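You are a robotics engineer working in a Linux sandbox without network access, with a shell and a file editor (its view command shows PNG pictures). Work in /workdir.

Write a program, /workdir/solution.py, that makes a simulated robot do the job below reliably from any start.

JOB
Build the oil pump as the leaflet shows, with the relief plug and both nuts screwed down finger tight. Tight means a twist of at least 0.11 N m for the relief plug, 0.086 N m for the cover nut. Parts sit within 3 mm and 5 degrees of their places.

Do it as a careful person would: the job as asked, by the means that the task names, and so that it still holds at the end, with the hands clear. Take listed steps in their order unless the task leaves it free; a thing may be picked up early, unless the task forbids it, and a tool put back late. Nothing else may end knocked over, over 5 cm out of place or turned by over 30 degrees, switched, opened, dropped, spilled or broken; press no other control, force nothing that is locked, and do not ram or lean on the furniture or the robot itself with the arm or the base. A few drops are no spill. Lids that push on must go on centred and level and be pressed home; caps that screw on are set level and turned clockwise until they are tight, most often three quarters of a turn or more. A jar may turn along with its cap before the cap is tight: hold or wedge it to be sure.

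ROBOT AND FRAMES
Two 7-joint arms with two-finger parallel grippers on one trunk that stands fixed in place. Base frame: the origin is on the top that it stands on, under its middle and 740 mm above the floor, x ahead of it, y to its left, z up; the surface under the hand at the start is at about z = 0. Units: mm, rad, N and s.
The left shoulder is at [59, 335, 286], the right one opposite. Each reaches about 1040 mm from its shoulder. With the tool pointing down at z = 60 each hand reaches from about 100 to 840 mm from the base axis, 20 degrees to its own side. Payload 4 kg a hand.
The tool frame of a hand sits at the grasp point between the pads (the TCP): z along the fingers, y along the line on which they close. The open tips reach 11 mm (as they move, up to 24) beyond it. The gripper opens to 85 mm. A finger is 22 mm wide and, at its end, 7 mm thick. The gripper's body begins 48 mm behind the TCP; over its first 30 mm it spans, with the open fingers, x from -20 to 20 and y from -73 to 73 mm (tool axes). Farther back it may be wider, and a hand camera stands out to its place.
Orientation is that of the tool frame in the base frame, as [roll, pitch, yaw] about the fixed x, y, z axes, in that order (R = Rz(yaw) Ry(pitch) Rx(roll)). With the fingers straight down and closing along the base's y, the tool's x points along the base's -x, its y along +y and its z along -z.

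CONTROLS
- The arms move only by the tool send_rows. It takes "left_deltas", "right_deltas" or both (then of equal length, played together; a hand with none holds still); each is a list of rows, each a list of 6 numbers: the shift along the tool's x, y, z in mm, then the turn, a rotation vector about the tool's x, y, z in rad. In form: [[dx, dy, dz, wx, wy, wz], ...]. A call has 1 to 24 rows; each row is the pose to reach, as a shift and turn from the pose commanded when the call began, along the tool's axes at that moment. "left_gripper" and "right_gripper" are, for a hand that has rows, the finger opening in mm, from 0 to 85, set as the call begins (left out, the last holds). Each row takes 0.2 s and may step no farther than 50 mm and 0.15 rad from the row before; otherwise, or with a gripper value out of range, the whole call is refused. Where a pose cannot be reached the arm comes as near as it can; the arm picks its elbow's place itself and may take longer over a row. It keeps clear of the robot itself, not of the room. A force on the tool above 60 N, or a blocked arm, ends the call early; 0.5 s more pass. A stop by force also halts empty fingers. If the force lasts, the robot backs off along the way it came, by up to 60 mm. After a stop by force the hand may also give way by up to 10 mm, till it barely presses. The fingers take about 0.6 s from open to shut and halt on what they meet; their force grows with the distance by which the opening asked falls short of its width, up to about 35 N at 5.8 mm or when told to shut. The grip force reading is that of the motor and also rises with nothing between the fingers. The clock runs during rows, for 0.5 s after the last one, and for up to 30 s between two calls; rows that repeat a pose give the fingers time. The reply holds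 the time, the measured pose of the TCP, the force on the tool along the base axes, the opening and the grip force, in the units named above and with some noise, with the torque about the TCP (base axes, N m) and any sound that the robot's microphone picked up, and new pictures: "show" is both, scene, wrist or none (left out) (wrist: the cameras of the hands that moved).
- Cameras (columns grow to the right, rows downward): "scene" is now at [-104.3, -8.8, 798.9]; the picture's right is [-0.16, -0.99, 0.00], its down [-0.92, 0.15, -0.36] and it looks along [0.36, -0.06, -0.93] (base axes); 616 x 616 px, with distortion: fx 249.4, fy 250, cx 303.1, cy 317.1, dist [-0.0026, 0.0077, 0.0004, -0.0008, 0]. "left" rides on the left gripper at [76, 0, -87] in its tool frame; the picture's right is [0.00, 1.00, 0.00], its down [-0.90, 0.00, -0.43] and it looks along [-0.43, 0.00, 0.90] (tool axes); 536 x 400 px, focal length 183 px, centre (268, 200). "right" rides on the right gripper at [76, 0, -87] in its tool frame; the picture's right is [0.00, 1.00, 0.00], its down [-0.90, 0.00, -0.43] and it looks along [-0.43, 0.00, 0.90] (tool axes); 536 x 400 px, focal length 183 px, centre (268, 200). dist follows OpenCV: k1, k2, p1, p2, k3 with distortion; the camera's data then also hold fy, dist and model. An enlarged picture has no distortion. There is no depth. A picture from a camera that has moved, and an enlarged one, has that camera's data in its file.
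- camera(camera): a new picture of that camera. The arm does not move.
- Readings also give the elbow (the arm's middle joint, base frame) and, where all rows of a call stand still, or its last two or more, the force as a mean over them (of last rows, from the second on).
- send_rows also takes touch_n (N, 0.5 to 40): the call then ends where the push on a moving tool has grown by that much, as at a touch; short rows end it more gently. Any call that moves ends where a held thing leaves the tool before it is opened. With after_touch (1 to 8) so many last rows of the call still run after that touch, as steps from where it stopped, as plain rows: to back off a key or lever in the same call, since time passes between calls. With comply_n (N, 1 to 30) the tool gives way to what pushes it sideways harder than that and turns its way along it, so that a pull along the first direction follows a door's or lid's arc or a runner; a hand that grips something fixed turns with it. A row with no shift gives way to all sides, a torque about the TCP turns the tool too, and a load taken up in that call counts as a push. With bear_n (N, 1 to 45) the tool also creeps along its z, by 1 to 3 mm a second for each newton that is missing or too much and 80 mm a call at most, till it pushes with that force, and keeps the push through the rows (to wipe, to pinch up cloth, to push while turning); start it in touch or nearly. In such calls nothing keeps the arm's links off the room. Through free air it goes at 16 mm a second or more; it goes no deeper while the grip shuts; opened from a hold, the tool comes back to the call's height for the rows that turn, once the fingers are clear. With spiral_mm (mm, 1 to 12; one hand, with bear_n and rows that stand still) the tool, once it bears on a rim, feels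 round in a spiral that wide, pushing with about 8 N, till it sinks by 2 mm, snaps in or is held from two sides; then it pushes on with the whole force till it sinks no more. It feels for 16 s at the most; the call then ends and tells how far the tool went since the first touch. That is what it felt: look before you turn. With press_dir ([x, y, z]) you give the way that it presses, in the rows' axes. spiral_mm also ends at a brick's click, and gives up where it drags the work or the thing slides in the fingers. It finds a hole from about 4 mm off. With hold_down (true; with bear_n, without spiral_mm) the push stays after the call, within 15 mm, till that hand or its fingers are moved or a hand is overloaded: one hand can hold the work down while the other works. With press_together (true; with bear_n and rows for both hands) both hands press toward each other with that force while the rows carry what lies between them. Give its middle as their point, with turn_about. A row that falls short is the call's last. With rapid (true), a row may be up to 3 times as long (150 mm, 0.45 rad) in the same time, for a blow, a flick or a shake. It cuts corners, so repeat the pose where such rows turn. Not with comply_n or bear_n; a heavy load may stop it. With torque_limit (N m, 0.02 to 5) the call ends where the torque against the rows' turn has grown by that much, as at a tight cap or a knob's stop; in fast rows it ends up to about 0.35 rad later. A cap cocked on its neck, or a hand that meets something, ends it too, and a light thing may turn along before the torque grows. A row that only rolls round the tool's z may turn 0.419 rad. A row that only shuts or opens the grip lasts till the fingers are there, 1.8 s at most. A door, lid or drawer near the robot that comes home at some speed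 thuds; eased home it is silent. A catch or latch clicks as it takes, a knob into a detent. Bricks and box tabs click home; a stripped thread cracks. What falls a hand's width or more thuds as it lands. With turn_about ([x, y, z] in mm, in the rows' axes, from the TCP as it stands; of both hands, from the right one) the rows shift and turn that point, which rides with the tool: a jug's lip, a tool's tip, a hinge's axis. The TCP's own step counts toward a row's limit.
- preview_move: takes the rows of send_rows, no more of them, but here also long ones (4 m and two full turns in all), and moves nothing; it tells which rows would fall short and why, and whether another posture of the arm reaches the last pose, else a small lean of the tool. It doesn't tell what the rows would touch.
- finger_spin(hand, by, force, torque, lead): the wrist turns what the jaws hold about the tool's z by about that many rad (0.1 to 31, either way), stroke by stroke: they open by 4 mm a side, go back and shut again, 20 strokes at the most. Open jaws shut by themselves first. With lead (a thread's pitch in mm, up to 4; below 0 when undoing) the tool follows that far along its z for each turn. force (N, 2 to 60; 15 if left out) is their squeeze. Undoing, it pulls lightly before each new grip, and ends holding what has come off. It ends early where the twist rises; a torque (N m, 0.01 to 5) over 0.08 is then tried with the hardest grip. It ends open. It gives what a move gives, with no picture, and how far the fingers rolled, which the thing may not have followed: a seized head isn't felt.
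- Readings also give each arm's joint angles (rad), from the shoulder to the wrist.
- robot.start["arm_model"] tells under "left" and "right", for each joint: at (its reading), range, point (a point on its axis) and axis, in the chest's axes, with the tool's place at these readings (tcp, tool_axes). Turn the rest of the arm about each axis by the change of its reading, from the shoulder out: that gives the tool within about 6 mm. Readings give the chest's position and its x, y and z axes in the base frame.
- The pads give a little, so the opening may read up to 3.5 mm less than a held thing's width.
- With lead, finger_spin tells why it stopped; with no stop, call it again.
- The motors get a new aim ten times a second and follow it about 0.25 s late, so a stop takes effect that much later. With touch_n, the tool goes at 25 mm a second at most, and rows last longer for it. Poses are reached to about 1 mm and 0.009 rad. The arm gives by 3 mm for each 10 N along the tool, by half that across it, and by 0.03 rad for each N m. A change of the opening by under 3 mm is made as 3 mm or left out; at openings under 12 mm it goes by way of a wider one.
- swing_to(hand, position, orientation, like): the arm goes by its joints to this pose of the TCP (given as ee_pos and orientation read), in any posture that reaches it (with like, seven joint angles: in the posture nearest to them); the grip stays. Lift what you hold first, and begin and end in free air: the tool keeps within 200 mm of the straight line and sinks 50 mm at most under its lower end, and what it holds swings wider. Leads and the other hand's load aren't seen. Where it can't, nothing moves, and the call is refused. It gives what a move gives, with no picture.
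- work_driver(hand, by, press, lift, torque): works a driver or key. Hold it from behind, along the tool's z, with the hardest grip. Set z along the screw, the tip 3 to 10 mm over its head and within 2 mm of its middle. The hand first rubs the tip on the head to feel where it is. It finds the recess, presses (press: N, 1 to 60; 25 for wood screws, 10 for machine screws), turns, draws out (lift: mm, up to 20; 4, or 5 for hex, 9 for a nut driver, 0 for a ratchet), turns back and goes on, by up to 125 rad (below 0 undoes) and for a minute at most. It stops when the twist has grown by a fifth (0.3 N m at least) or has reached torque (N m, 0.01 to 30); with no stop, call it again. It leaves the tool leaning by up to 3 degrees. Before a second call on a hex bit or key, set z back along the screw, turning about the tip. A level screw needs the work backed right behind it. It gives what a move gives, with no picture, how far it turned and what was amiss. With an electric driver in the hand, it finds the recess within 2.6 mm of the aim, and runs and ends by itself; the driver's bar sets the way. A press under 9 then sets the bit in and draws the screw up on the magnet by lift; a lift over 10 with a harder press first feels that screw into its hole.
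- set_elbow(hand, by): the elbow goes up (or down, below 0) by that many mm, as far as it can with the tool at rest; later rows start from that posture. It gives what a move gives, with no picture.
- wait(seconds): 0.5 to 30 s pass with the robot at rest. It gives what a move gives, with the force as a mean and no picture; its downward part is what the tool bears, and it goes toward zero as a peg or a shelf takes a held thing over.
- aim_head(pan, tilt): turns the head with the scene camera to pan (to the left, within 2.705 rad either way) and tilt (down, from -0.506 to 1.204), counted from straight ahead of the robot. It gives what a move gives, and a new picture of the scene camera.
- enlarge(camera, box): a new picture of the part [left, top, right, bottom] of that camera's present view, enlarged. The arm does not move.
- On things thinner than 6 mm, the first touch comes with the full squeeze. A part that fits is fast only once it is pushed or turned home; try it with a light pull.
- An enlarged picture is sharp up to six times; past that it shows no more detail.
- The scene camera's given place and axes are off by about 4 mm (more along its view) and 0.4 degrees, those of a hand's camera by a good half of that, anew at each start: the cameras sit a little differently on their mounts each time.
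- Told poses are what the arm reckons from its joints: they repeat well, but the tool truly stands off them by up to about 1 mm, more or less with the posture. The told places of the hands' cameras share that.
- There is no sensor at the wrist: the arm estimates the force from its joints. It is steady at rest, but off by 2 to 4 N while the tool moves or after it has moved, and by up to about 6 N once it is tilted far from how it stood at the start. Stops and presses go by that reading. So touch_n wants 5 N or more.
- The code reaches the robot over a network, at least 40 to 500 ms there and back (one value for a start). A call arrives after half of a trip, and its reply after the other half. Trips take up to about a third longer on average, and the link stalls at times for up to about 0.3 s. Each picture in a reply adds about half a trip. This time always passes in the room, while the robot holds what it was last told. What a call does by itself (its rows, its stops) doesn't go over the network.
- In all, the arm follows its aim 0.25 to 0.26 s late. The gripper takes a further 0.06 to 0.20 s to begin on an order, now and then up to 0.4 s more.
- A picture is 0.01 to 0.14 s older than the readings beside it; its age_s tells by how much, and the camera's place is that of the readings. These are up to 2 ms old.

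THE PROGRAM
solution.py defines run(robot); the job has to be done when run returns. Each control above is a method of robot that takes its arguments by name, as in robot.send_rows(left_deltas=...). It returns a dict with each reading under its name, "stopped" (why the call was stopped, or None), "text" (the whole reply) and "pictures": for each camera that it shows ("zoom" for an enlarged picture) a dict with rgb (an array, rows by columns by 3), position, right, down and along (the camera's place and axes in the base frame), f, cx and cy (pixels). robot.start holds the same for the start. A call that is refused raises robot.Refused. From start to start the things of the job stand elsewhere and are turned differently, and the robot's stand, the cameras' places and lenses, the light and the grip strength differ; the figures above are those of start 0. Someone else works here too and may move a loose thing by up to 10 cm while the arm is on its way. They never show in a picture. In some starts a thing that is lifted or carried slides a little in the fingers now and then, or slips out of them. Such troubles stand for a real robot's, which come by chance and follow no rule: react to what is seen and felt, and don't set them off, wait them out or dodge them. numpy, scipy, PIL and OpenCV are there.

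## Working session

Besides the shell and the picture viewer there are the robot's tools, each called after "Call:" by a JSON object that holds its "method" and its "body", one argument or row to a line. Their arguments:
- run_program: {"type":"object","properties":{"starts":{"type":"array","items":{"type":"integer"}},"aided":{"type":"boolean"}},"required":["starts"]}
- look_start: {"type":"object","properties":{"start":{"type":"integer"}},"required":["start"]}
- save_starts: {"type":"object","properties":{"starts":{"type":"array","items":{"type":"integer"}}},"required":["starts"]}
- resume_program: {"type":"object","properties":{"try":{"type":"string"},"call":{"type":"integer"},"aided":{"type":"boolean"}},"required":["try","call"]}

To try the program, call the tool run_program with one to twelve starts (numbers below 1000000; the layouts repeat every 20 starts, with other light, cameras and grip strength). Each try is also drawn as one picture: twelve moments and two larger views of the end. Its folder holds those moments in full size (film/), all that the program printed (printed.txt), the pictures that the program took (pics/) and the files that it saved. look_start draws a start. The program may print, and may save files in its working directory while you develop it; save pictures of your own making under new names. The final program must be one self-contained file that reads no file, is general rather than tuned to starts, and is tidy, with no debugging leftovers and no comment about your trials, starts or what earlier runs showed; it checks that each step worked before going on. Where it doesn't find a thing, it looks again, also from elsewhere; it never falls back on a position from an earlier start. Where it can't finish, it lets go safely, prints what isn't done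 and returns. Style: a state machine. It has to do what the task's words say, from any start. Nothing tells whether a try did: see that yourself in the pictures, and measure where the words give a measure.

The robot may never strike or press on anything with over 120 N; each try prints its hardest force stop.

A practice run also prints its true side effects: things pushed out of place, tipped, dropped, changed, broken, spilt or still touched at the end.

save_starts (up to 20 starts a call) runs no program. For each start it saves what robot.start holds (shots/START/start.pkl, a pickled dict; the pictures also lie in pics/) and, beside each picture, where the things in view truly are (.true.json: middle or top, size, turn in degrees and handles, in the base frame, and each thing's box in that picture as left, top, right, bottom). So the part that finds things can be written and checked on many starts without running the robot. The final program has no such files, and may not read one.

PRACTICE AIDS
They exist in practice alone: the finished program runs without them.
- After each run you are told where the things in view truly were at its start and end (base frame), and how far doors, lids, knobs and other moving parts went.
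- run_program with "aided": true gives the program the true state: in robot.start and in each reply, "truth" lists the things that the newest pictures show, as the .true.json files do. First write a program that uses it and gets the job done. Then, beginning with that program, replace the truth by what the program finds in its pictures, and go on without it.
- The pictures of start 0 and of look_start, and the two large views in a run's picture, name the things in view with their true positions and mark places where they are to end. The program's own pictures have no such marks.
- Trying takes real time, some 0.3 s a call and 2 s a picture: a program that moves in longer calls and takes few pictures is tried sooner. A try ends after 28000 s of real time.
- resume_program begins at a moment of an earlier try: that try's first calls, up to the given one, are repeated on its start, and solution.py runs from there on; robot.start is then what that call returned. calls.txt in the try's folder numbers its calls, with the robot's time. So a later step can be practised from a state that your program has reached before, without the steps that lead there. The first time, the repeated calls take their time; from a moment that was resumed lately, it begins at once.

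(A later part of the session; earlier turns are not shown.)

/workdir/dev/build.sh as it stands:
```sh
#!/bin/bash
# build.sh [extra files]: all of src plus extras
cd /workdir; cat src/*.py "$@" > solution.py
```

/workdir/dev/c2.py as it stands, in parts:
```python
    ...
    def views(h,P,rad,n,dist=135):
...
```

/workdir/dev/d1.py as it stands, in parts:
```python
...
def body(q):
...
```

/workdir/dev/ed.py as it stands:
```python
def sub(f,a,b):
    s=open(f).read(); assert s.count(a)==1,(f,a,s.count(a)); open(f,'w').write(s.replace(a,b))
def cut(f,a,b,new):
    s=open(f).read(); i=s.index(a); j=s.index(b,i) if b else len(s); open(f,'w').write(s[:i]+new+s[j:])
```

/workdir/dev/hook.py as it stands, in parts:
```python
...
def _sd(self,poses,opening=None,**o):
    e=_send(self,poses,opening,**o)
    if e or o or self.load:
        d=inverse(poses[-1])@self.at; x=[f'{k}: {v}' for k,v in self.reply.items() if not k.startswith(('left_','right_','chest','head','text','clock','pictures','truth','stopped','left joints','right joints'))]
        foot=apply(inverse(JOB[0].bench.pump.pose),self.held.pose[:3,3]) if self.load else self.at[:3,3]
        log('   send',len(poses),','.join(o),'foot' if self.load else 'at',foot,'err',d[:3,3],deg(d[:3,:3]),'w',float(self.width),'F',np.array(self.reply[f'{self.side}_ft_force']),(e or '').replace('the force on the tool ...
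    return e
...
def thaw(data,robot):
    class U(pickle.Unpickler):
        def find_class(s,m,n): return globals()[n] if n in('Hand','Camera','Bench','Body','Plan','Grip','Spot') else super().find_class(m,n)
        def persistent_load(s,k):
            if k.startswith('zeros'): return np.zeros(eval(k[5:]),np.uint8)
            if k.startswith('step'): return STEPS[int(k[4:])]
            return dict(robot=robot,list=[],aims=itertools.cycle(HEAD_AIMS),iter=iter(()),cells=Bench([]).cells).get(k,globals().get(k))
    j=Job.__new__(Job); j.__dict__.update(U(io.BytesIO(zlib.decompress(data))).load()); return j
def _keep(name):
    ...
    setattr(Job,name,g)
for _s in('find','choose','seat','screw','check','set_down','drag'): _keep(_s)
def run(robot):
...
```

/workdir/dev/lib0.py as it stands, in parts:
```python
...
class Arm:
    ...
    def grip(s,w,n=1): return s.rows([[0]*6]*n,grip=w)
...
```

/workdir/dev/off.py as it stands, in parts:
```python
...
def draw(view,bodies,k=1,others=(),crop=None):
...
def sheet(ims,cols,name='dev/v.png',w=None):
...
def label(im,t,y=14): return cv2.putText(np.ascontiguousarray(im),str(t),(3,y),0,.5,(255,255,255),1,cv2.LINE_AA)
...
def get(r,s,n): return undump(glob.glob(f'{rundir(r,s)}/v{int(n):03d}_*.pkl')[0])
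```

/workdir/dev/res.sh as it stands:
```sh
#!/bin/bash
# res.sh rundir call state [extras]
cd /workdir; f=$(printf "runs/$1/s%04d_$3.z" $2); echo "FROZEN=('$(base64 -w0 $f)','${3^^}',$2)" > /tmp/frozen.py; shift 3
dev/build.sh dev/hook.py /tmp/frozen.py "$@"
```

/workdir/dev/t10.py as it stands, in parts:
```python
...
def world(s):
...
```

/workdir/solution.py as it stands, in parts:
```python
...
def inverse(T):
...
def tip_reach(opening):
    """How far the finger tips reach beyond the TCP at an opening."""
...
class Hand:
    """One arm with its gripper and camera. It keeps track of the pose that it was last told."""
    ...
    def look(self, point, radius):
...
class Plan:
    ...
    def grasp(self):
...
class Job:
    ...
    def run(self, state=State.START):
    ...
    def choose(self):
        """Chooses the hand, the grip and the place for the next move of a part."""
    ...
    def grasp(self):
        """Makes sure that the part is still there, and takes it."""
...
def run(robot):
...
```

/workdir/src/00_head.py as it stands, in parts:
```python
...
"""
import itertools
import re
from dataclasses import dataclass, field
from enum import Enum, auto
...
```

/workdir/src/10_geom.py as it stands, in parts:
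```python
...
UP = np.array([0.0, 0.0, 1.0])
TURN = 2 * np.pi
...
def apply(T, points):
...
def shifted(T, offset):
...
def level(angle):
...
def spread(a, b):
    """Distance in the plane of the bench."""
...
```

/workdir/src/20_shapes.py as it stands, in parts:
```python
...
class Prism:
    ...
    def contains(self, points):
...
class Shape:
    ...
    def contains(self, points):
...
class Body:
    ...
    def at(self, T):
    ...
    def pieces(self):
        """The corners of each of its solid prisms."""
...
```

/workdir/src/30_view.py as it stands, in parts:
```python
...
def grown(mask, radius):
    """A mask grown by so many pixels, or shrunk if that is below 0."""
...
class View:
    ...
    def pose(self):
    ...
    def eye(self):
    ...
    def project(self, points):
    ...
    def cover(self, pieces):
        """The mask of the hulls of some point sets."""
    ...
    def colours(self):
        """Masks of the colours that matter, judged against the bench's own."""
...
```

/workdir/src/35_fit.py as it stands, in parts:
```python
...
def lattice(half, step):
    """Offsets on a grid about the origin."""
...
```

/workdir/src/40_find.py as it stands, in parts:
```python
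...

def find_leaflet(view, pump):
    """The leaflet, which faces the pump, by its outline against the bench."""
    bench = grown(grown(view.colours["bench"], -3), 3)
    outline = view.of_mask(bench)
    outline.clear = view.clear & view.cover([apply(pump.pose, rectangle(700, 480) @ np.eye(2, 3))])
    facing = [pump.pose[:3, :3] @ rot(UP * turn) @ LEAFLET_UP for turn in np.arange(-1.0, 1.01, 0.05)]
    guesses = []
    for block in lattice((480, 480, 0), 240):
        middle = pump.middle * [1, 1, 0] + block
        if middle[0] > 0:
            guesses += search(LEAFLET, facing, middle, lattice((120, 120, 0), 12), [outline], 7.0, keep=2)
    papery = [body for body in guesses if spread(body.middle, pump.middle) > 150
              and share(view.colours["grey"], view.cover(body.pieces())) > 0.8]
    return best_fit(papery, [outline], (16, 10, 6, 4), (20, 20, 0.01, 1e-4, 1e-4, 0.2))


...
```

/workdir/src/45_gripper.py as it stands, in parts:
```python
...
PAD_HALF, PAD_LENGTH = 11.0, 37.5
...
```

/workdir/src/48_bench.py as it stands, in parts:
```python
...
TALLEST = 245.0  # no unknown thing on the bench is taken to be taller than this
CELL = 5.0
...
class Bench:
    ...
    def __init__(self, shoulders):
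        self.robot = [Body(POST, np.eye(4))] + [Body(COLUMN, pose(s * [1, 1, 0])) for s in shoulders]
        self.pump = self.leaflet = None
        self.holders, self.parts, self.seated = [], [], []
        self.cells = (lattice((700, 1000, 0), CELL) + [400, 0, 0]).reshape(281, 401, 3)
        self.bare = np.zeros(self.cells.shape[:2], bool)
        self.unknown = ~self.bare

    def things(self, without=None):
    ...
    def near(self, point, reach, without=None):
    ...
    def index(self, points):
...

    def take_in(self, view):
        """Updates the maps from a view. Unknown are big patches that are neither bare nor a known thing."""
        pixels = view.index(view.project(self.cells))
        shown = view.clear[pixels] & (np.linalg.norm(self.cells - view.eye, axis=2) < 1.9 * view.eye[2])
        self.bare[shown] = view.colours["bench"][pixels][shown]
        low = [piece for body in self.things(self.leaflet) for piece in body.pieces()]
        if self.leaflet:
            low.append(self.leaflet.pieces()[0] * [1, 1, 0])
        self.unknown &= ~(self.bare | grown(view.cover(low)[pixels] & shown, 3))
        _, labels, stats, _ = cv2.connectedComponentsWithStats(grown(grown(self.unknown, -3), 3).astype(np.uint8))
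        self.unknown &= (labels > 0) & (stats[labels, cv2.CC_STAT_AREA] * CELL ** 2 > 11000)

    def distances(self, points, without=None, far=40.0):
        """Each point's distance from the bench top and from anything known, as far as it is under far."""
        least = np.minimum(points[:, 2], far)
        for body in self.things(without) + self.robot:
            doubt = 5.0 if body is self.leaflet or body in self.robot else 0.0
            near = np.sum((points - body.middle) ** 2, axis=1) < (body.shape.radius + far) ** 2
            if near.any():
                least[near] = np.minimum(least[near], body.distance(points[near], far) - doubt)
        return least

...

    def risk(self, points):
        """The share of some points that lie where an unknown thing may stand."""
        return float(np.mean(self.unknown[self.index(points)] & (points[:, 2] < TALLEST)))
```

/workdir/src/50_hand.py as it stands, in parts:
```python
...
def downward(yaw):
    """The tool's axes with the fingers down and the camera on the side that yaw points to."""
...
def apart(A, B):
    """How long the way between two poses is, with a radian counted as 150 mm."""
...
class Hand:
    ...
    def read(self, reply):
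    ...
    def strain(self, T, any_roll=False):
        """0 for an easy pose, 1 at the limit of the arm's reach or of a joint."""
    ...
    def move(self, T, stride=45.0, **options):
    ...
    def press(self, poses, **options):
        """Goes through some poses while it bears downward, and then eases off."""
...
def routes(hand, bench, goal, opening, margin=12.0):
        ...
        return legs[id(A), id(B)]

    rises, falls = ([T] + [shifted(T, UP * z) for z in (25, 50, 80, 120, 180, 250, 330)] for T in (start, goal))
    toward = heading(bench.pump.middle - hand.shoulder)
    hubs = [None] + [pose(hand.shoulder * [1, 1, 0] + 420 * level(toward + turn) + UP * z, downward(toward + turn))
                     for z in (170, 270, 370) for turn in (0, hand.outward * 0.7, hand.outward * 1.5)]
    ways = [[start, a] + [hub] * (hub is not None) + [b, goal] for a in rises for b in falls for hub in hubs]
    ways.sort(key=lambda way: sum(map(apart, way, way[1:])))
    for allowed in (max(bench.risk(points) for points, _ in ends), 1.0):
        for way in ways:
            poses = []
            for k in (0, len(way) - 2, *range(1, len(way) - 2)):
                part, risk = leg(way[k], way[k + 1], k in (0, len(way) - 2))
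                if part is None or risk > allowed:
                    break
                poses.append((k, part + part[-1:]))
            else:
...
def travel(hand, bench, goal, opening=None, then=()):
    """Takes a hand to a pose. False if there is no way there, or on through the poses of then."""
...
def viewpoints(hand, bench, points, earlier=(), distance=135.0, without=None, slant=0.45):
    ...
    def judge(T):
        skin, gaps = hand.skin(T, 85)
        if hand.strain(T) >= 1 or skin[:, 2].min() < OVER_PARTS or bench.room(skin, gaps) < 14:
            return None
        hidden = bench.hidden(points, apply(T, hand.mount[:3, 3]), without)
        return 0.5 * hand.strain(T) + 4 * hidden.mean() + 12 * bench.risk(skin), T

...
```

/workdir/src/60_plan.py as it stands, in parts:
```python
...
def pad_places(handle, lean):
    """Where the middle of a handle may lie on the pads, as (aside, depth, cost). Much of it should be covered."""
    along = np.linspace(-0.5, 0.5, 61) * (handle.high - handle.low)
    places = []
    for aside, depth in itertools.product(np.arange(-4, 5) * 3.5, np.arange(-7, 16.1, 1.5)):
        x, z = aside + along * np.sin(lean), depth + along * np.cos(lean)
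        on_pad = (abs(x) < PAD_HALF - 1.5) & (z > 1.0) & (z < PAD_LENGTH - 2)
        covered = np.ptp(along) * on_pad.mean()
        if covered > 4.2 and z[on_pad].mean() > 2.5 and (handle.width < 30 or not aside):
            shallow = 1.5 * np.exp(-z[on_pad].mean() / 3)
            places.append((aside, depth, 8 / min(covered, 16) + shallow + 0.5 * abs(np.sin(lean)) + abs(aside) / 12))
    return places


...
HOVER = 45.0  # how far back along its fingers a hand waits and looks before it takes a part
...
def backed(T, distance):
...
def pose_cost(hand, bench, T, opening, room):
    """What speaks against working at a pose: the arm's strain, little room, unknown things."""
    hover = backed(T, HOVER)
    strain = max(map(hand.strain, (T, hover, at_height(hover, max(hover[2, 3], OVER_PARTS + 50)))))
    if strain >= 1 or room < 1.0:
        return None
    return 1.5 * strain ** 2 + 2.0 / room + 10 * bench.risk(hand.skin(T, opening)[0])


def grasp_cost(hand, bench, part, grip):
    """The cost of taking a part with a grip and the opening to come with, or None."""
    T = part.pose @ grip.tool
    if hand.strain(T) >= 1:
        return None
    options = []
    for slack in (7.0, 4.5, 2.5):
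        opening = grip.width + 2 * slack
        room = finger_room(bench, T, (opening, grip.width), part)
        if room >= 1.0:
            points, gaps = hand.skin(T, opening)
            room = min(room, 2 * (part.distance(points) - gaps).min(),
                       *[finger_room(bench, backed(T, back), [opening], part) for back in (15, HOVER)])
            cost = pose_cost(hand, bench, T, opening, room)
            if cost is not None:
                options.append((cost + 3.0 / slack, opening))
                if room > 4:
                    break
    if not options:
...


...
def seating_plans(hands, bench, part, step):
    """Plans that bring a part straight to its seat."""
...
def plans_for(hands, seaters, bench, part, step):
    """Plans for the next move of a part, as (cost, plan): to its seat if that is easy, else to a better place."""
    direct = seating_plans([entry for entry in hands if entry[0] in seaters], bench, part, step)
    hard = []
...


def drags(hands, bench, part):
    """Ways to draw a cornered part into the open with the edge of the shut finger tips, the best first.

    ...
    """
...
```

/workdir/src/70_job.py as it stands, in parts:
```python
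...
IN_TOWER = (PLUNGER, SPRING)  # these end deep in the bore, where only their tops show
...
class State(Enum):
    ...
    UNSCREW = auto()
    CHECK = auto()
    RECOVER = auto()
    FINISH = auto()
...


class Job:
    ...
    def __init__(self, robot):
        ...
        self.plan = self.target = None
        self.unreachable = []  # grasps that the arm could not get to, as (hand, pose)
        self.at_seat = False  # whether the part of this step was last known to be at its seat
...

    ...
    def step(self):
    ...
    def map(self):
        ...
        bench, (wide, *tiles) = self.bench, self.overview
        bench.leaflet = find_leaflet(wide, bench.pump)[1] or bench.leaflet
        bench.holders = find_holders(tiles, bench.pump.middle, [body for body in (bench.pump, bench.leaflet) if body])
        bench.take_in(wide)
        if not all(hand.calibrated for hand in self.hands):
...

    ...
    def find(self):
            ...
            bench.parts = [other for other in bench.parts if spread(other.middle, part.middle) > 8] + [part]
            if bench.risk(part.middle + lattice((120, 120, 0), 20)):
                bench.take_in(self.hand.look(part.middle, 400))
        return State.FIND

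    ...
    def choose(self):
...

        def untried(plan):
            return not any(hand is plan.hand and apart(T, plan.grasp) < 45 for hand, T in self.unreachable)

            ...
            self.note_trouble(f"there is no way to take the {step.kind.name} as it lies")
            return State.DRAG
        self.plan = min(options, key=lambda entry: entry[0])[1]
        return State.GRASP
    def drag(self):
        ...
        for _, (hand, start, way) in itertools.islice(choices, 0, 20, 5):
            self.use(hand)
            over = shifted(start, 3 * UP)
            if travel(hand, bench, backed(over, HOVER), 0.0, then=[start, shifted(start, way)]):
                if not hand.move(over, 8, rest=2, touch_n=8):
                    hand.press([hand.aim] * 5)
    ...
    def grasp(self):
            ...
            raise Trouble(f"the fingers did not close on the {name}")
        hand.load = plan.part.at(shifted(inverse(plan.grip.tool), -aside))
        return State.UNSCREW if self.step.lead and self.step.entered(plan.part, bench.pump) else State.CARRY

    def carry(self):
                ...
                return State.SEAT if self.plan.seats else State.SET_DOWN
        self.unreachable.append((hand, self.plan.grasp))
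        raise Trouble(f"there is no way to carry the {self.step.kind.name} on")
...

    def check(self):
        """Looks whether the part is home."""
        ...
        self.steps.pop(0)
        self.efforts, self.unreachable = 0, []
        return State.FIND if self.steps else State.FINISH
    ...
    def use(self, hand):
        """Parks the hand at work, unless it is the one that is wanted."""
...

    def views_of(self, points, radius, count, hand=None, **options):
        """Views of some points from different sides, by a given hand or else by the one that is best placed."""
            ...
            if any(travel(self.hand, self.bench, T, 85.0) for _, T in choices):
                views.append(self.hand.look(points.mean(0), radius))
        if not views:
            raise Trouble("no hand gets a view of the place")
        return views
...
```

```bash
cd /workdir && cat > /tmp/t9.py <<'EOF'
exec(open('dev/off.py').read())
ims=[]
for s,ns in ((15,(105,107)),(3,(96,108,138)),(11,(63,))):
    for n in ns:
        d=get(31,s,n); b=d['bodies'][0]
        for v in d['views']:
            ims.append(label(draw(v,[b],3,d['bench'].near(b.middle,80),crop=(b.middle,26,240)),f'{s}:{n}'))
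sheet(ims,5)
EOF
python /tmp/t9.py; grep -A3 "^ 71[57]" runs/031_start15/log.txt | cut -c1-150 | head; grep -E "spot .*spring|plan.*spring" runs/031_start3/log.txt | head -12 | cut -c1-140
```

```text
 715.1    send 8 touch_n at [ 498.   -161.68   27.5 ] err [-0.04  0.33  0.28] [-0.02  0.01  0.14] w 30.40 F [-3.   0.1  1. ] 
 717.3 TROUBLE grasp Trouble('the fingers did not close on the relief plug')
 717.3 RECOVER relief plug right
 723.6   spots 106 [('plung', 506, -168, 0.8)]
 740.0   spot 107 plunger [ 506.74 -168.81   12.  ] 0.79 -> plug [ 507.47 -168.93   10.4 ] t180 0.57
 740.0 CHOOSE relief plug right
 243.8   spot 48 spring [ 361.94 -217.57   28.  ] 1.00 -> None 
 258.2   spot 51 spring [ 361.6  -121.57   28.  ] 1.00 -> spring [ 352.71 -146.08   28.  ] t0 0.80
 360.3   plan right STAGE spring [ 352.71 -146.08   28.  ] t0 lean 30.00 w 13 27.00 tips 8.26
 407.9   spot 75 spring [ 361.94 -217.57   28.  ] 1.00 -> None 
 427.9   spot 78 spring [ 361.6  -121.57   28.  ] 1.00 -> spring [ 349.74 -145.98   28.  ] t0 0.80
 427.9   plan right STAGE spring [ 349.74 -145.98   28.  ] t0 lean 30.00 w 13 27.00 tips 9.56
 475.0   spot 90 spring [ 361.94 -217.57   28.  ] 1.00 -> None 
 494.9   spot 93 spring [ 361.6  -121.57   28.  ] 1.00 -> spring [ 349.81 -145.99   28.  ] t0 0.79
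 494.9   plan right STAGE spring [ 349.81 -145.99   28.  ] t0 lean 30.00 w 13 27.00 tips 8.26
 541.9   spot 105 spring [ 361.94 -217.57   28.  ] 1.00 -> None 
 562.2   spot 108 spring [ 361.6  -121.57   28.  ] 1.00 -> spring [ 349.62 -146.48   27.15] t19 0.51
 562.2   plan right STAGE spring [ 349.62 -146.48   27.15] t19 lean 26.47 w 13 22.00 tips 2.21
```

View /workdir/dev/v.png

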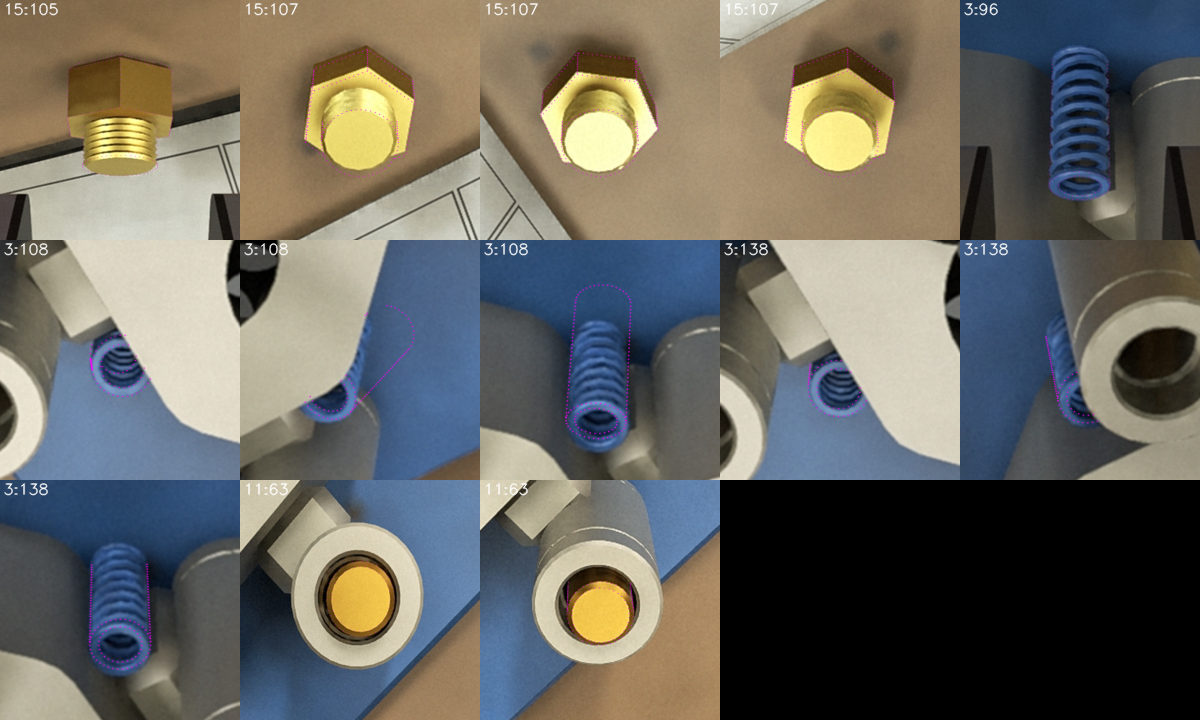

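```bash
cd /workdir && ls runs/031_start15/s*choose.z | head -12 | tr '\n' ' '; ls runs/031_start3/s*choose.z | tr '\n' ' '; ls runs/031_start11/s*.z | grep -v find | tr '\n' ' '; grep -c . runs/031_start15/calls.txt; grep -n -E " (699|70[0-9])\.[0-9]" runs/031_start15/calls.txt | head -3;  grep -n -E " (36[0-9])\.[0-9]" runs/031_start3/calls.txt | head -3; grep -h -E "foot.* w " runs/02[46]_*/log.txt runs/031_*/log.txt | grep -o " w [0-9.]*" | sort | uniq -c | sort -k3 -n | awk '{printf "%s:%s ",$3,$1}'
```

```text
runs/031_start15/s0156_choose.z runs/031_start15/s0178_choose.z runs/031_start15/s0199_choose.z runs/031_start15/s0222_choose.z runs/031_start15/s0245_choose.z runs/031_start15/s0271_choose.z runs/031_start15/s0294_choose.z runs/031_start15/s0316_choose.z runs/031_start15/s0339_choose.z runs/031_start15/s0363_choose.z runs/031_start15/s0384_choose.z runs/031_start15/s0406_choose.z runs/031_start3/s0141_choose.z runs/031_start3/s0161_choose.z runs/031_start3/s0181_choose.z runs/031_start3/s0207_choose.z runs/031_start3/s0247_choose.z runs/031_start3/s0287_choose.z runs/031_start3/s0327_choose.z runs/031_start3/s0364_choose.z runs/031_start3/s0400_choose.z runs/031_start11/s0142_choose.z runs/031_start11/s0150_seat.z runs/031_start11/s0156_check.z runs/031_start11/s0163_choose.z runs/031_start11/s0171_seat.z runs/031_start11/s0177_check.z runs/031_start11/s0185_choose.z runs/031_start11/s0192_set_down.z runs/031_start11/s0207_choose.z runs/031_start11/s0215_seat.z runs/031_start11/s0224_check.z runs/031_start11/s0231_choose.z runs/031_start11/s0231_drag.z runs/031_start11/s0294_choose.z runs/031_start11/s0294_drag.z 741
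383:383 699.6 s send_rows
384:384 699.7 s enlarge
385:385 705.3 s preview_move
206:206 360.3 s send_rows
207:207 360.4 s enlarge
208:208 364.4 s preview_move
0.00:11 11.50:17 11.60:8 11.70:4 11.80:10 11.90:4 12.00:4 12.10:4 12.20:12 12.40:12 12.50:52 12.80:76 12.90:56 13.10:1 13.20:9 13.50:67 13.60:20 13.70:48 13.90:8 14.00:9 14.10:30 14.70:2 14.80:3 16.80:3 18.30:1 19.80:3 19.90:17 20.00:3 20.10:6 20.50:3 20.80:1 21.10:13 21.20:9 21.30:18 21.80:19 21.90:8 22.00:17 22.10:37 22.20:1 22.30:3 22.40:8 22.50:5 22.80:1 22.90:4 24.80:2 24.90:1 25.20:3 25.50:18 25.60:6 25.90:11 26.00:4 26.10:4 29.90:1 30.00:6 30.10:1 30.40:1 32.60:2 32.70:3 32.80:5 32.90:2 33.10:2 33.80:1 33.90:6 34.00:2 34.50:1 34.60:4 38.20:4 38.30:4 38.40:43 46.40:3 46.70:5 46.80:4 46.90:1 
```

```bash
cd /workdir && sed -i 's/    if e or o or self.load:/    if e or o or self.load or opening==0:/' dev/hook.py && cat > /tmp/x2.py <<'EOF'

def experiment(job):
    _sf=Hand.set_fingers
    def sf(self,o):
        r=_sf(self,o)
        if o==0:
            print('closed: width',self.width,'grip',self.reply[f'{self.side}_finger_force'],'F',self.reply[f'{self.side}_ft_force'])
            self.look(job.plan.part.middle,35)
            self.read(self.robot.wait(seconds=1.0)); print(' later',self.width)
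        return r
    Hand.set_fingers=sf
    job.choose(); p=job.plan; print(p.grip.width,(inverse(p.grip.tool)@[0,0,4,1])[:3]-[0,0,tip_reach(p.grip.width)])
    try: print(job.grasp())
    except Trouble as t: print(t)
EOF
dev/res.sh 031_start15 384 choose /tmp/x2.py; cp solution.py /tmp/a.py; dev/res.sh 031_start3 207 choose /tmp/x2.py; cp solution.py /tmp/b.py; cp /tmp/a.py solution.py
```

```text
(no output)
```

Call:
{"method": "resume_program", "body": {
  "try": "031_start15",
  "call": 384
}}

```text
start 15: the program ran to its end; ended at 719 s after 9 calls; force stops 0; side effects: none; picture: runs/032_start15/film.png
truly, at the start (base frame, mm): drive gear middle [348.0, 113.0, 55.0], turned 140.0 degrees; idler gear middle [193.0, 271.0, 13.0], turned -149.0 degrees; relief plunger middle [214.0, 15.0, 10.0], turned -145.0 degrees; relief spring middle [273.0, -27.0, 28.0], turned -60.0 degrees; pump cover middle [544.0, 296.0, 14.0], turned 162.0 degrees; relief plug middle [508.0, -169.0, 11.0], turned -99.0 degrees; cover nut middle [437.0, -227.0, 18.0], turned 86.0 degrees; cover nut middle [360.0, 5.0, 18.0], turned 161.0 degrees; leaflet middle [627.0, -119.0, 133.0], turned -90.0 degrees; relief valve holder middle [408.0, -216.0, 11.0], turned -70.0 degrees; pump gear holder middle [295.0, 245.0, 13.0], turned -90.0 degrees; oil filter middle [680.0, 430.0, 55.0], turned -90.0 degrees; engine oil bottle middle [670.0, 550.0, 112.0], turned -82.0 degrees
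truly, at the end (base frame, mm): drive gear middle [300.0, 47.0, 61.0], turned 25.0 degrees; pump cover middle [544.0, 296.0, 14.0], turned 162.0 degrees; relief plug middle [507.0, -169.0, 11.0], turned -98.0 degrees; cover nut middle [437.0, -227.0, 18.0], turned 86.0 degrees; relief valve holder middle [408.0, -216.0, 11.0], turned -70.0 degrees; leaflet middle [627.0, -119.0, 133.0], turned -90.0 degrees; brake cleaner can middle [680.0, -500.0, 108.0], turned -70.0 degrees
16 [-0.25  0.   -8.25]
closed: width 22.0 grip 39.5 F [-1.3, 0.1, -0.1]
 later 22.0
the fingers did not close on the relief plug
clock 719 views 2 real 17
```

```bash
cd /workdir && cp /tmp/b.py solution.py
```

```text
(no output)
```

Call:
{"method": "resume_program", "body": {
  "try": "031_start3",
  "call": 207
}}

```text
start 3: the program ran to its end; ended at 376 s after 8 calls; force stops 0; side effects: none; picture: runs/033_start3/film.png
truly, at the start (base frame, mm): drive gear middle [221.0, -193.0, 43.0], turned 60.0 degrees; idler gear middle [147.0, -58.0, 13.0], turned -161.0 degrees; relief plunger middle [426.0, -181.0, 10.0], turned 152.0 degrees; relief spring middle [353.0, -147.0, 28.0], turned -82.0 degrees; pump cover middle [422.0, 90.0, 14.0], turned 39.0 degrees; relief plug middle [375.0, -204.0, 23.0], turned -40.0 degrees; cover nut middle [361.0, -68.0, 6.0], turned -52.0 degrees; cover nut middle [196.0, -443.0, 6.0], turned -34.0 degrees; leaflet middle [594.0, -357.0, 133.0], turned -82.0 degrees; oil filter middle [680.0, 230.0, 55.0], turned -90.0 degrees; relief valve holder middle [295.0, -385.0, 11.0], turned -90.0 degrees; engine oil bottle middle [670.0, 350.0, 112.0], turned -82.0 degrees; brake cleaner can middle [680.0, -700.0,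 108.0], turned -70.0 degrees
truly, at the end (base frame, mm): drive gear middle [300.0, -153.0, 61.0], turned 51.0 degrees; idler gear middle [300.0, -187.0, 45.0], turned 147.0 degrees; relief plunger middle [366.0, -170.0, 28.0], turned 156.0 degrees; relief spring middle [350.0, -147.0, 28.0], turned -58.0 degrees; pump cover middle [422.0, 90.0, 14.0], turned 39.0 degrees; relief plug middle [375.0, -204.0, 23.0], turned -40.0 degrees; cover nut middle [361.0, -68.0, 6.0], turned -52.0 degrees; cover nut middle [196.0, -443.0, 6.0], turned -34.0 degrees; pump gear holder middle [185.0, 28.0, 13.0], turned -55.0 degrees; relief valve holder middle [295.0, -385.0, 11.0], turned -90.0 degrees; leaflet middle [594.0, -357.0, 133.0], turned -82.0 degrees
13 [-8.   -0.   15.89]
closed: width 0.0 grip 27.2 F [0.4, 3.4, 0.9]
 later 0.0
the fingers did not close on the relief spring
clock 376 views 2 real 13
```

```bash
cd /workdir && ls runs/033_start3/pics | head; cat runs/033_start3/log.txt | cut -c1-180; python - <<'EOF'
import cv2,glob,numpy as np
fs=sorted(glob.glob('runs/033_start3/pics/*.png'))[-2:]+sorted(glob.glob('runs/032_start15/pics/*.png'))[-1:]
cv2.imwrite('dev/v.png',np.hstack([cv2.resize(cv2.imread(f),(536,400)) for f in fs]))
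EOF
```

```text
240_zoom.json
240_zoom.png
244_zoom.json
244_zoom.png
247_zoom.json
247_zoom.png
   0.0 CHOOSE relief spring right
   0.0   plan right STAGE spring [ 352.71 -146.08   28.  ] t0 lean 30.00 w 13 27.00 tips 8.26
   0.0 GRASP relief spring right
 368.0   hover 0 0.80 [ 0.02  0.18 -0.4 ] [-0.49  0.16 -0.  ]
 371.2    send 8 touch_n at [ 366.32 -122.61   46.41] err [-0.31  0.16  0.1 ] [-0.17 -0.32 -0.05] w 27.50 F [0.4 3.3 0.9] 
 372.4    send 1  at [ 366.32 -122.51   46.41] err [-0.23  0.11  0.06] [-0.17 -0.32 -0.05] w 0.00 F [0.4 3.4 0.9] 
 375.5 TROUBLE grasp Trouble('the fingers did not close on the relief spring')
```

View /workdir/dev/v.png

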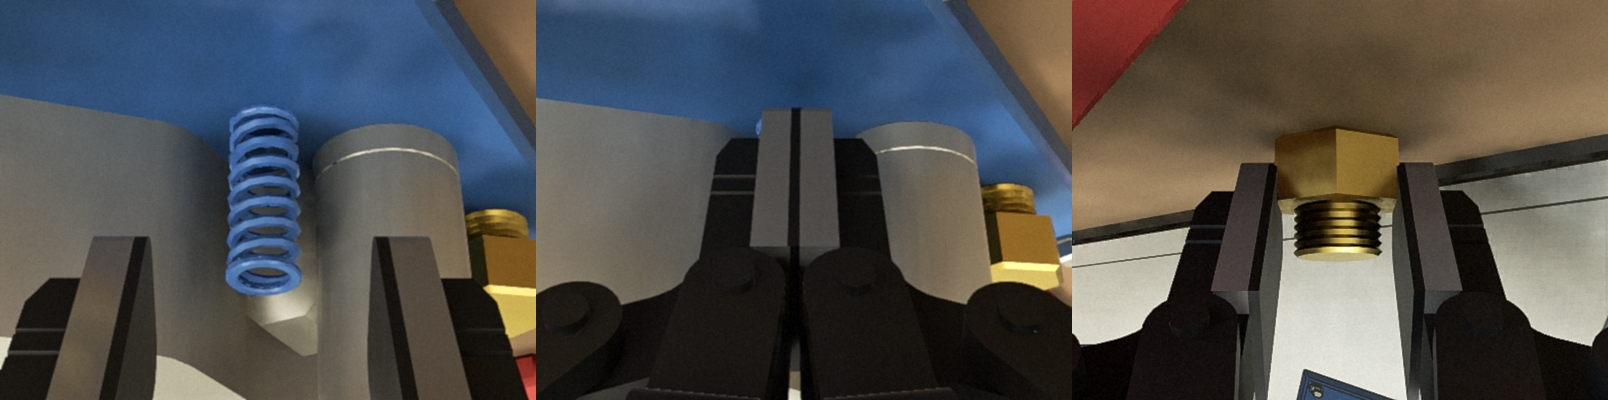

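```bash
cd /workdir && cat > /tmp/e5.py <<'EOF'
exec(open('dev/ed.py').read())
F='src/60_plan.py'; J='src/70_job.py'; B='src/48_bench.py'; H='src/50_hand.py'
sub(F,'x, z = aside + along * np.sin(lean),','x, z = aside - along * np.sin(lean),')
sub(F,'''    if hand.strain(T) >= 1:
        return None
    options = []
''','''    pads = lattice((PAD_HALF, 0, 12), 2) + UP * (tip_reach(grip.width) - 11)
    faces = np.concatenate([pads + [0, side * (grip.width / 2 + 1), 0] for side in (-1, 1)])
    if hand.strain(T) >= 1 or part.shape.contains(apply(grip.tool, faces)).any():
        return None
    options = []
''')
cut(F,'    direct = seating_plans([entry','def drags','''    def source(least, later, planner, *arguments):
        """Plans cost at least so much, so they aren't worked out while there are cheaper ones."""
        yield least, None
        for cost, plan in itertools.islice(planner(*arguments), 300):
            yield cost + later, plan

    sources = (source(0.0, 0.0, seating_plans, [entry for entry in hands if entry[0] in seaters], bench, part, step),
               source(6.5, 2.5, staging_plans, hands, bench, part, seaters, False),
               source(15.0, 11.0, staging_plans, hands, bench, part, seaters, True))
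    return (entry for entry in heapq.merge(*sources, key=lambda entry: entry[0]) if entry[1])


''')
sub('src/00_head.py','import itertools\nimport re\nfrom dataclasses import dataclass, field','import heapq\nimport itertools\nfrom dataclasses import dataclass')
cut(B,'    def take_in(self, view):','    def distances(','''    def take_in(self, view, least=0.0):
        """Updates the maps from a view. Unknown is what no view has shown as bare bench or as a known thing.

        Patches under least mm2 are taken for low things, which a hand passes over.
        """
        pixels = view.index(view.project(self.cells))
        shown = view.clear[pixels] & (np.linalg.norm(self.cells - view.eye, axis=2) < 1.9 * view.eye[2])
        self.bare[shown] = grown(grown(view.colours["bench"], -3), 3)[pixels][shown]
        low = [piece for body in self.things(self.leaflet) for piece in body.pieces()]
        if self.leaflet:
            low.append(self.leaflet.pieces()[0] * [1, 1, 0])
        unknown = ~(self.bare & shown | grown(view.cover(low)[pixels] & shown, 3))
        _, labels, stats, _ = cv2.connectedComponentsWithStats(grown(grown(unknown, -2), 2).astype(np.uint8))
        self.unknown &= (labels > 0) & (stats[labels, cv2.CC_STAT_AREA] * CELL ** 2 > least)
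        self.unknown = grown(grown(self.unknown, -2), 2)

''')
cut(B,'    def risk(self, points):',None,'''    def risk(self, points):
        """0 if none of some points lies where an unknown thing may stand; else 1 and the share of those that do."""
        inside = self.unknown[self.index(points)] & (points[:, 2] < TALLEST)
        return float(inside.any() + inside.mean())


''')
sub(H,'for points, _ in ends), 1.0):','for points, _ in ends), np.inf):')
sub(F,'10 * bench.risk(','12 * bench.risk(')
sub(J,'bench.take_in(wide)','bench.take_in(wide, 11000)')
sub(J,'''            if bench.risk(part.middle + lattice((120, 120, 0), 20)):
                bench.take_in(self.hand.look(part.middle, 400))
''','''            self.look_round(part.middle)
''')
sub(J,'''                views.append(self.hand.look(points.mean(0), radius))
''','''                views.append(self.hand.look(points.mean(0), radius))
                self.look_round(points.mean(0))
''')
sub(J,'''    def views_of(self, points''','''    def look_round(self, point):
        """If something unknown may stand near a point, takes a wide view of it with the hand at work."""
        if self.hand.calibrated and self.bench.risk(point + lattice((140, 140, 0), 20)):
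            self.bench.take_in(self.hand.look(point, 400))

    def views_of(self, points''')
sub(J,'bench.leaflet = find_leaflet(wide, bench.pump)[1] or bench.leaflet','bench.leaflet = find_leaflet(wide, bench.pump, bench.leaflet)[1] or bench.leaflet')
sub('src/40_find.py','''def find_leaflet(view, pump):
    """The leaflet, which faces the pump, by its outline against the bench."""''','''def find_leaflet(view, pump, earlier=None):
    """The leaflet, which faces the pump, by its outline against the bench. It stays near where it was seen earlier."""''')
sub('src/40_find.py','''    papery = [body for body in guesses if''','''    if earlier:
        guesses = [earlier] + [body for body in guesses if spread(body.middle, earlier.middle) < 120]
    papery = [body for body in guesses if''')
# failed grasps
sub(J,'self.unreachable = []  # grasps that the arm could not get to, as (hand, pose)','self.failed = []  # the grasps that have failed in this step, as (hand, pose)')
sub(J,'for hand, T in self.unreachable)','for hand, T in self.failed)')
sub(J,'''        self.use(hand)
        if not travel(hand, bench, backed(plan.grasp, HOVER), plan.opening, then=[plan.grasp]):
            self.unreachable.append((hand, plan.grasp))
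''','''        self.use(hand)
        self.failed.append((hand, plan.grasp))  # till it has worked
        if not travel(hand, bench, backed(plan.grasp, HOVER), plan.opening, then=[plan.grasp]):
''')
sub(J,'''        hand.load = plan.part.at(shifted(inverse(plan.grip.tool), -aside))
''','''        self.failed.pop()
        hand.load = plan.part.at(shifted(inverse(plan.grip.tool), -aside))
''')
sub(J,'self.unreachable.append((hand, self.plan.grasp))','self.failed.append((hand, self.plan.grasp))')
sub(J,'self.efforts, self.unreachable = 0, []','self.efforts, self.failed = 0, []')
# push home
sub(J,'''    CHECK = auto()
''','''    PUSH_HOME = auto()
    CHECK = auto()
''')
sub(J,'''    def check(self):''','''    def push_home(self):
        """Rubs the top of a part that has stuck in the tower's mouth with the shut fingers, so that it drops."""
        hand, part = self.hand, self.bench.parts[-1]
        top = np.r_[self.target[:2, 3], part.pose[2, 3] + part.shape.high[2]]
        poses = [pose(top + UP * (tip_reach(0) + 14), downward(turn)) for turn in np.arange(12) * TURN / 12]
        poses.sort(key=lambda T: apart(hand.aim, T) + 1000 * hand.strain(T))
        if any(travel(hand, self.bench, T, 0.0) for T in poses[:3]):
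            hand.press([hand.aim] * 8)
            hand.press([shifted(hand.aim, turn / 6 * level(turn)) for turn in np.linspace(0, 2 * TURN, 24)])
            hand.move(backed(hand.aim, HOVER), 15)
        self.bench.parts.remove(part)
        return State.CHECK

    def check(self):''')
sub(J,'''            return State.DRAG
''','''            return State.PUSH_HOME if self.at_seat and step.kind in IN_TOWER else State.DRAG
''')
EOF
python /tmp/e5.py; sed -i 's/bench.take_in(wide)/bench.take_in(wide,11000)/' dev/t10.py; sed -i "s/'set_down','drag')/'set_down','drag','push_home')/; s/j.__dict__.update(U(io.BytesIO(zlib.decompress(data))).load()); return j/j.failed=[]; j.__dict__.update(U(io.BytesIO(zlib.decompress(data))).load()); return j/" dev/hook.py
cat > /tmp/t7.py <<'EOF'
__name__='x'
exec(open('dev/t10.py').read())
ims=[]
for s in range(20):
    H,b=world(s)
    im=np.zeros(b.bare.shape+(3,),np.uint8); im[b.bare]=(40,70,100); im[b.unknown]=(0,0,200)
    for t in b.things():
        for p in t.pieces()[:1]:
            ij=np.array(b.index(p)).T[:,::-1]; cv2.polylines(im,[cv2.convexHull(ij.astype(np.int32))],True,(255,255,255))
    for x,y in ((530,380),(-400,380),(-520,370)):
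        i,j=b.index(apply(b.pump.pose,[x,y,0.])); cv2.circle(im,(int(j),int(i)),7,(0,255,0))
    ims.append(label(im[::-1,::-1][40:250,20:380].copy(),s))
sheet(ims,4)
EOF
python /tmp/t7.py
```

```text
(no output)
```

View /workdir/dev/v.png

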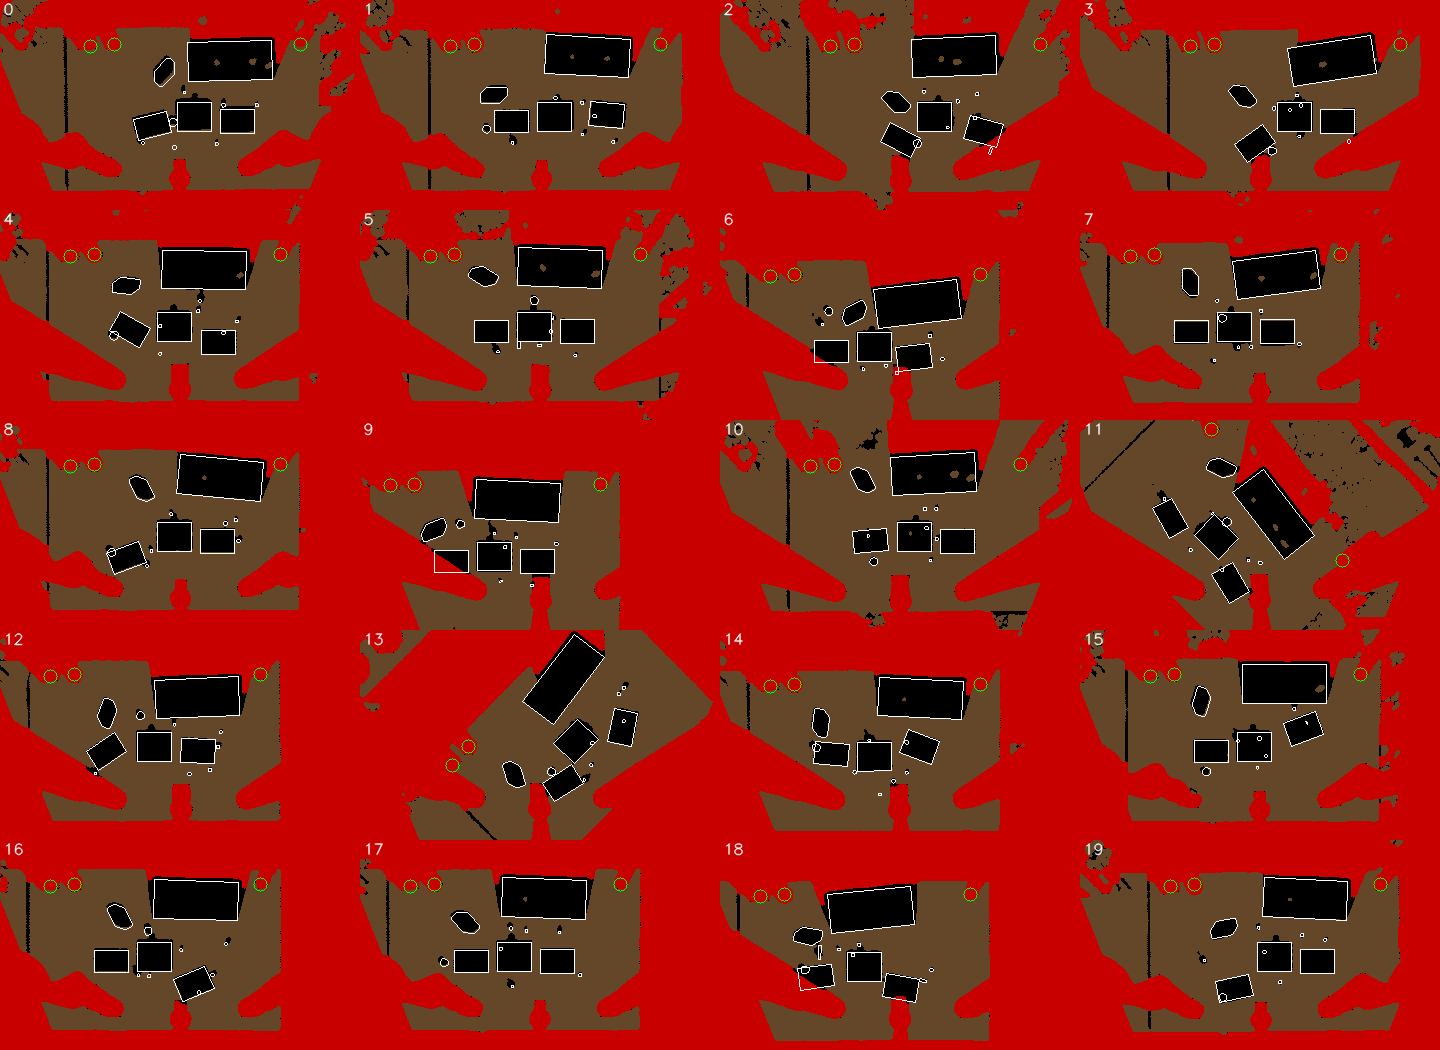

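```bash
cd /workdir && (python dev/t10.py 0 1 2 3 4 5 6 7 8 9 > /tmp/p1.txt 2>&1 &  python dev/t10.py 10 11 12 13 14 15 16 17 18 19 > /tmp/p2.txt 2>&1; wait); cat /tmp/p1.txt /tmp/p2.txt | cut -c1-200
```

```text
0 plunger | 5.6 l tilt 0>0 w14+14 z14 (1s)
   nut | 7.3 l tilt 0>0 w13+14 z3 to [460. 280.] t0 | 3.2 l tilt 0>0 w13+14 z3 (3s)
   nut | 4.3 r tilt 0>0 w13+14 z3 (1s)
1 plunger | 7.4 r tilt 30>30 w14+14 z3 to [500.  80.] t0 | 4.6 r tilt 0>0 w14+14 z14 (3s)
2 plunger | 4.6 r tilt 0>0 w14+14 z14 (1s)
   spring | 31.0 r tilt 30>60 w13+14 z6 to [580.  80.] t180 | 2.6 r tilt 0>0 w13+14 z20 (2s)
3 gear | 15.6 r tilt 0>0 w38+14 z15 (5s)
   plunger | 4.6 r tilt 0>0 w14+14 z14 (2s)
   spring NONE (6s)
   plug | 6.5 r tilt 15>15 w22+14 z6 to [500. -40.] t0 | 2.6 r tilt 0>0 w22+14 z11 (8s)
   nut | 26.1 r tilt 30>30 w13+14 z3 to [500. -40.] t0 | 3.2 r tilt 0>0 w13+14 z3 (3s)
4 gear | 4.6 r tilt 13>15 w38+14 z15 (0s)
   plunger | 4.6 r tilt 0>0 w14+14 z14 (1s)
   nut | 7.3 l tilt 0>0 w17+14 z4 to [ 380. -200.] t0 | 3.2 l tilt 0>0 w13+14 z3 (3s)
   nut | 8.1 l tilt 15>15 w13+14 z4 to [420. 200.] t0 | 3.1 l tilt 0>0 w13+14 z3 (6s)
5 plunger | 5.6 l tilt 0>0 w14+14 z14 (1s)
   spring | 11.5 r tilt 30>60 w13+14 z6 to [420. 240.] t180 | 3.4 r tilt 0>0 w13+14 z20 (2s)
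   plug | 15.8 r tilt 0>0 w25+14 z3 to [430. 200.] t90 | 9.7 r tilt 45>45 w25+14 z5 to [420. 200.] t0 | 2.8 r tilt 0>0 w22+14 z11 (5s)
   nut | 11.0 l tilt 10>54 w17+14 z-2 to [ 422. -157.] t36 | 3.1 l tilt 0>0 w13+14 z3 (2s)
   nut | 7.7 l tilt 0>0 w17+14 z4 to [460. 200.] t0 | 3.2 l tilt 0>0 w13+14 z3 (7s)
6 plunger | 17.7 l tilt 0>0 w14+14 z14 (7s)
   nut | 28.8 l tilt 30>30 w17+14 z2 to [260.  -0.] t0 | 4.2 r tilt 0>0 w13+14 z3 (9s)
7 plunger | 5.6 r tilt 0>0 w14+14 z14 (1s)
8 plunger | 4.6 r tilt 0>0 w14+14 z14 (1s)
   plug | 4.7 l tilt 0>0 w22+14 z11 (1s)
9 gear | 5.3 l tilt 15>15 w38+14 z15 (1s)
   plunger | 23.2 l tilt 15>15 w14+5 z4 to [ 220. -160.] t0 | 6.5 l tilt 0>0 w14+14 z14 (20s)
   plug | 7.5 l tilt 15>15 w22+14 z5 to [500. 480.] t0 | 4.3 l tilt 0>0 w22+14 z11 (14s)
   cover | 6.1 l tilt 0>0 w26+14 z12 to [420. 560.] t0 | 3.8 l tilt 15>15 w26+14 z10 (14s)
   nut | 17.1 r tilt 11>0 w17+14 z-5 to [ 335. -157.] t90 | 10.5 r tilt 30>24 w17+14 z-8 to [337.  40.] t36 | 3.2 r tilt 0>0 w13+14 z3 (6s)
10 plunger | 4.6 r tilt 0>0 w14+14 z14 (1s)
   nut | 8.7 r tilt 15>15 w13+14 z3 to [460. 120.] t0 | 3.1 r tilt 0>0 w13+14 z3 (15s)
11 plunger | 6.6 l tilt 15>15 w14+14 z4 to [540. 320.] t0 | 4.6 l tilt 0>0 w14+14 z14 (4s)
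   nut | 15.5 l tilt 0>0 w13+14 z3 (3s)
   nut | 12.0 l tilt 57>9 w17+14 z-8 to [537. 318.] t36 | 3.5 l tilt 0>0 w13+14 z3 (1s)
12 gear | 19.2 r tilt 15>15 w12+14 z51 (10s)
   plunger | 4.6 r tilt 0>0 w14+14 z14 (1s)
   nut | 15.7 l tilt 0>0 w13+14 z3 (2s)
13 plunger | 4.6 l tilt 0>0 w14+14 z14 (1s)
   nut | 8.9 r tilt 15>15 w17+14 z4 to [380.  80.] t0 | 3.4 r tilt 0>0 w13+14 z3 (9s)
14 plunger | 17.9 r tilt 0>0 w14+14 z14 (6s)
   spring | 14.2 r tilt 0>0 w13+14 z20 (3s)
   plug | 15.4 r tilt 0>0 w22+14 z11 (12s)
15 plunger | 4.6 r tilt 0>0 w14+14 z14 (1s)
   plug | 18.6 r tilt 30>43 w16+14 z-3 to [460. 190.] t107 | 10.2 l tilt 47>60 w22+14 z3 to [ 220. -280.] t0 | 2.6 l tilt 0>0 w22+14 z11 (8s)
   nut | 16.6 l tilt 11>0 w17+14 z-12 to [ 220. -206.] t90 | 9.8 l tilt 15>39 w17+14 z-2 to [ 217. -160.] t36 | 3.1 l tilt 0>0 w13+14 z3 (5s)
   nut NONE (1s)
16 plunger | 4.6 r tilt 0>0 w14+14 z14 (1s)
   nut | 5.1 r tilt 0>0 w13+14 z6 (1s)
17 gear | 16.2 l tilt 0>0 w38+14 z16 (6s)
   plunger | 4.6 l tilt 0>0 w14+14 z14 (1s)
   nut | 8.0 l tilt 0>0 w13+9 z3 to [620. 320.] t0 | 3.7 l tilt 0>0 w13+14 z3 (5s)
18 gear | 15.5 l tilt 15>15 w12+14 z43 to [318.  -3.] t90 | 4.8 r tilt 45>45 w12+14 z46 (7s)
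   gear | 16.7 l tilt 15>15 w38+14 z15 (5s)
   plunger | 4.9 l tilt 0>0 w14+14 z14 (1s)
   spring | 11.3 r tilt 30>60 w13+14 z7 to [340. -40.] t0 | 2.2 r tilt 0>0 w13+14 z20 (1s)
   cover | 4.8 l tilt 0>0 w26+14 z12 (1s)
19 plunger | 4.6 r tilt 0>0 w14+14 z14 (1s)
   plug | 7.9 r tilt 15>15 w22+14 z6 to [340. 120.] t0 | 2.6 r tilt 0>0 w22+14 z11 (9s)
```

```bash
cd /workdir && cat > /tmp/e6.py <<'EOF'
exec(open('dev/ed.py').read())
sub('src/48_bench.py','''        self.unknown = ~self.bare
''','''        self.unknown = np.all([np.linalg.norm(self.cells - body.pose[:3, 3], axis=2) > 100 for body in self.robot], axis=0)
''')
EOF
python /tmp/e6.py; cat > /tmp/x3.py <<'EOF'

def experiment(job):
    job.steps=job.steps[:1]; job.efforts=6
    job.run(State.CHOOSE)
EOF
dev/res.sh 031_start3 207 choose /tmp/x3.py; cp solution.py /tmp/a.py
cat > /tmp/x4.py <<'EOF'

def experiment(job):
    job.steps=job.steps[:1]; job.efforts=8
    job.run(State.CHECK)
EOF
dev/res.sh 031_start11 224 check /tmp/x4.py; cp solution.py /tmp/b.py; cp /tmp/a.py solution.py
```

```text
(no output)
```

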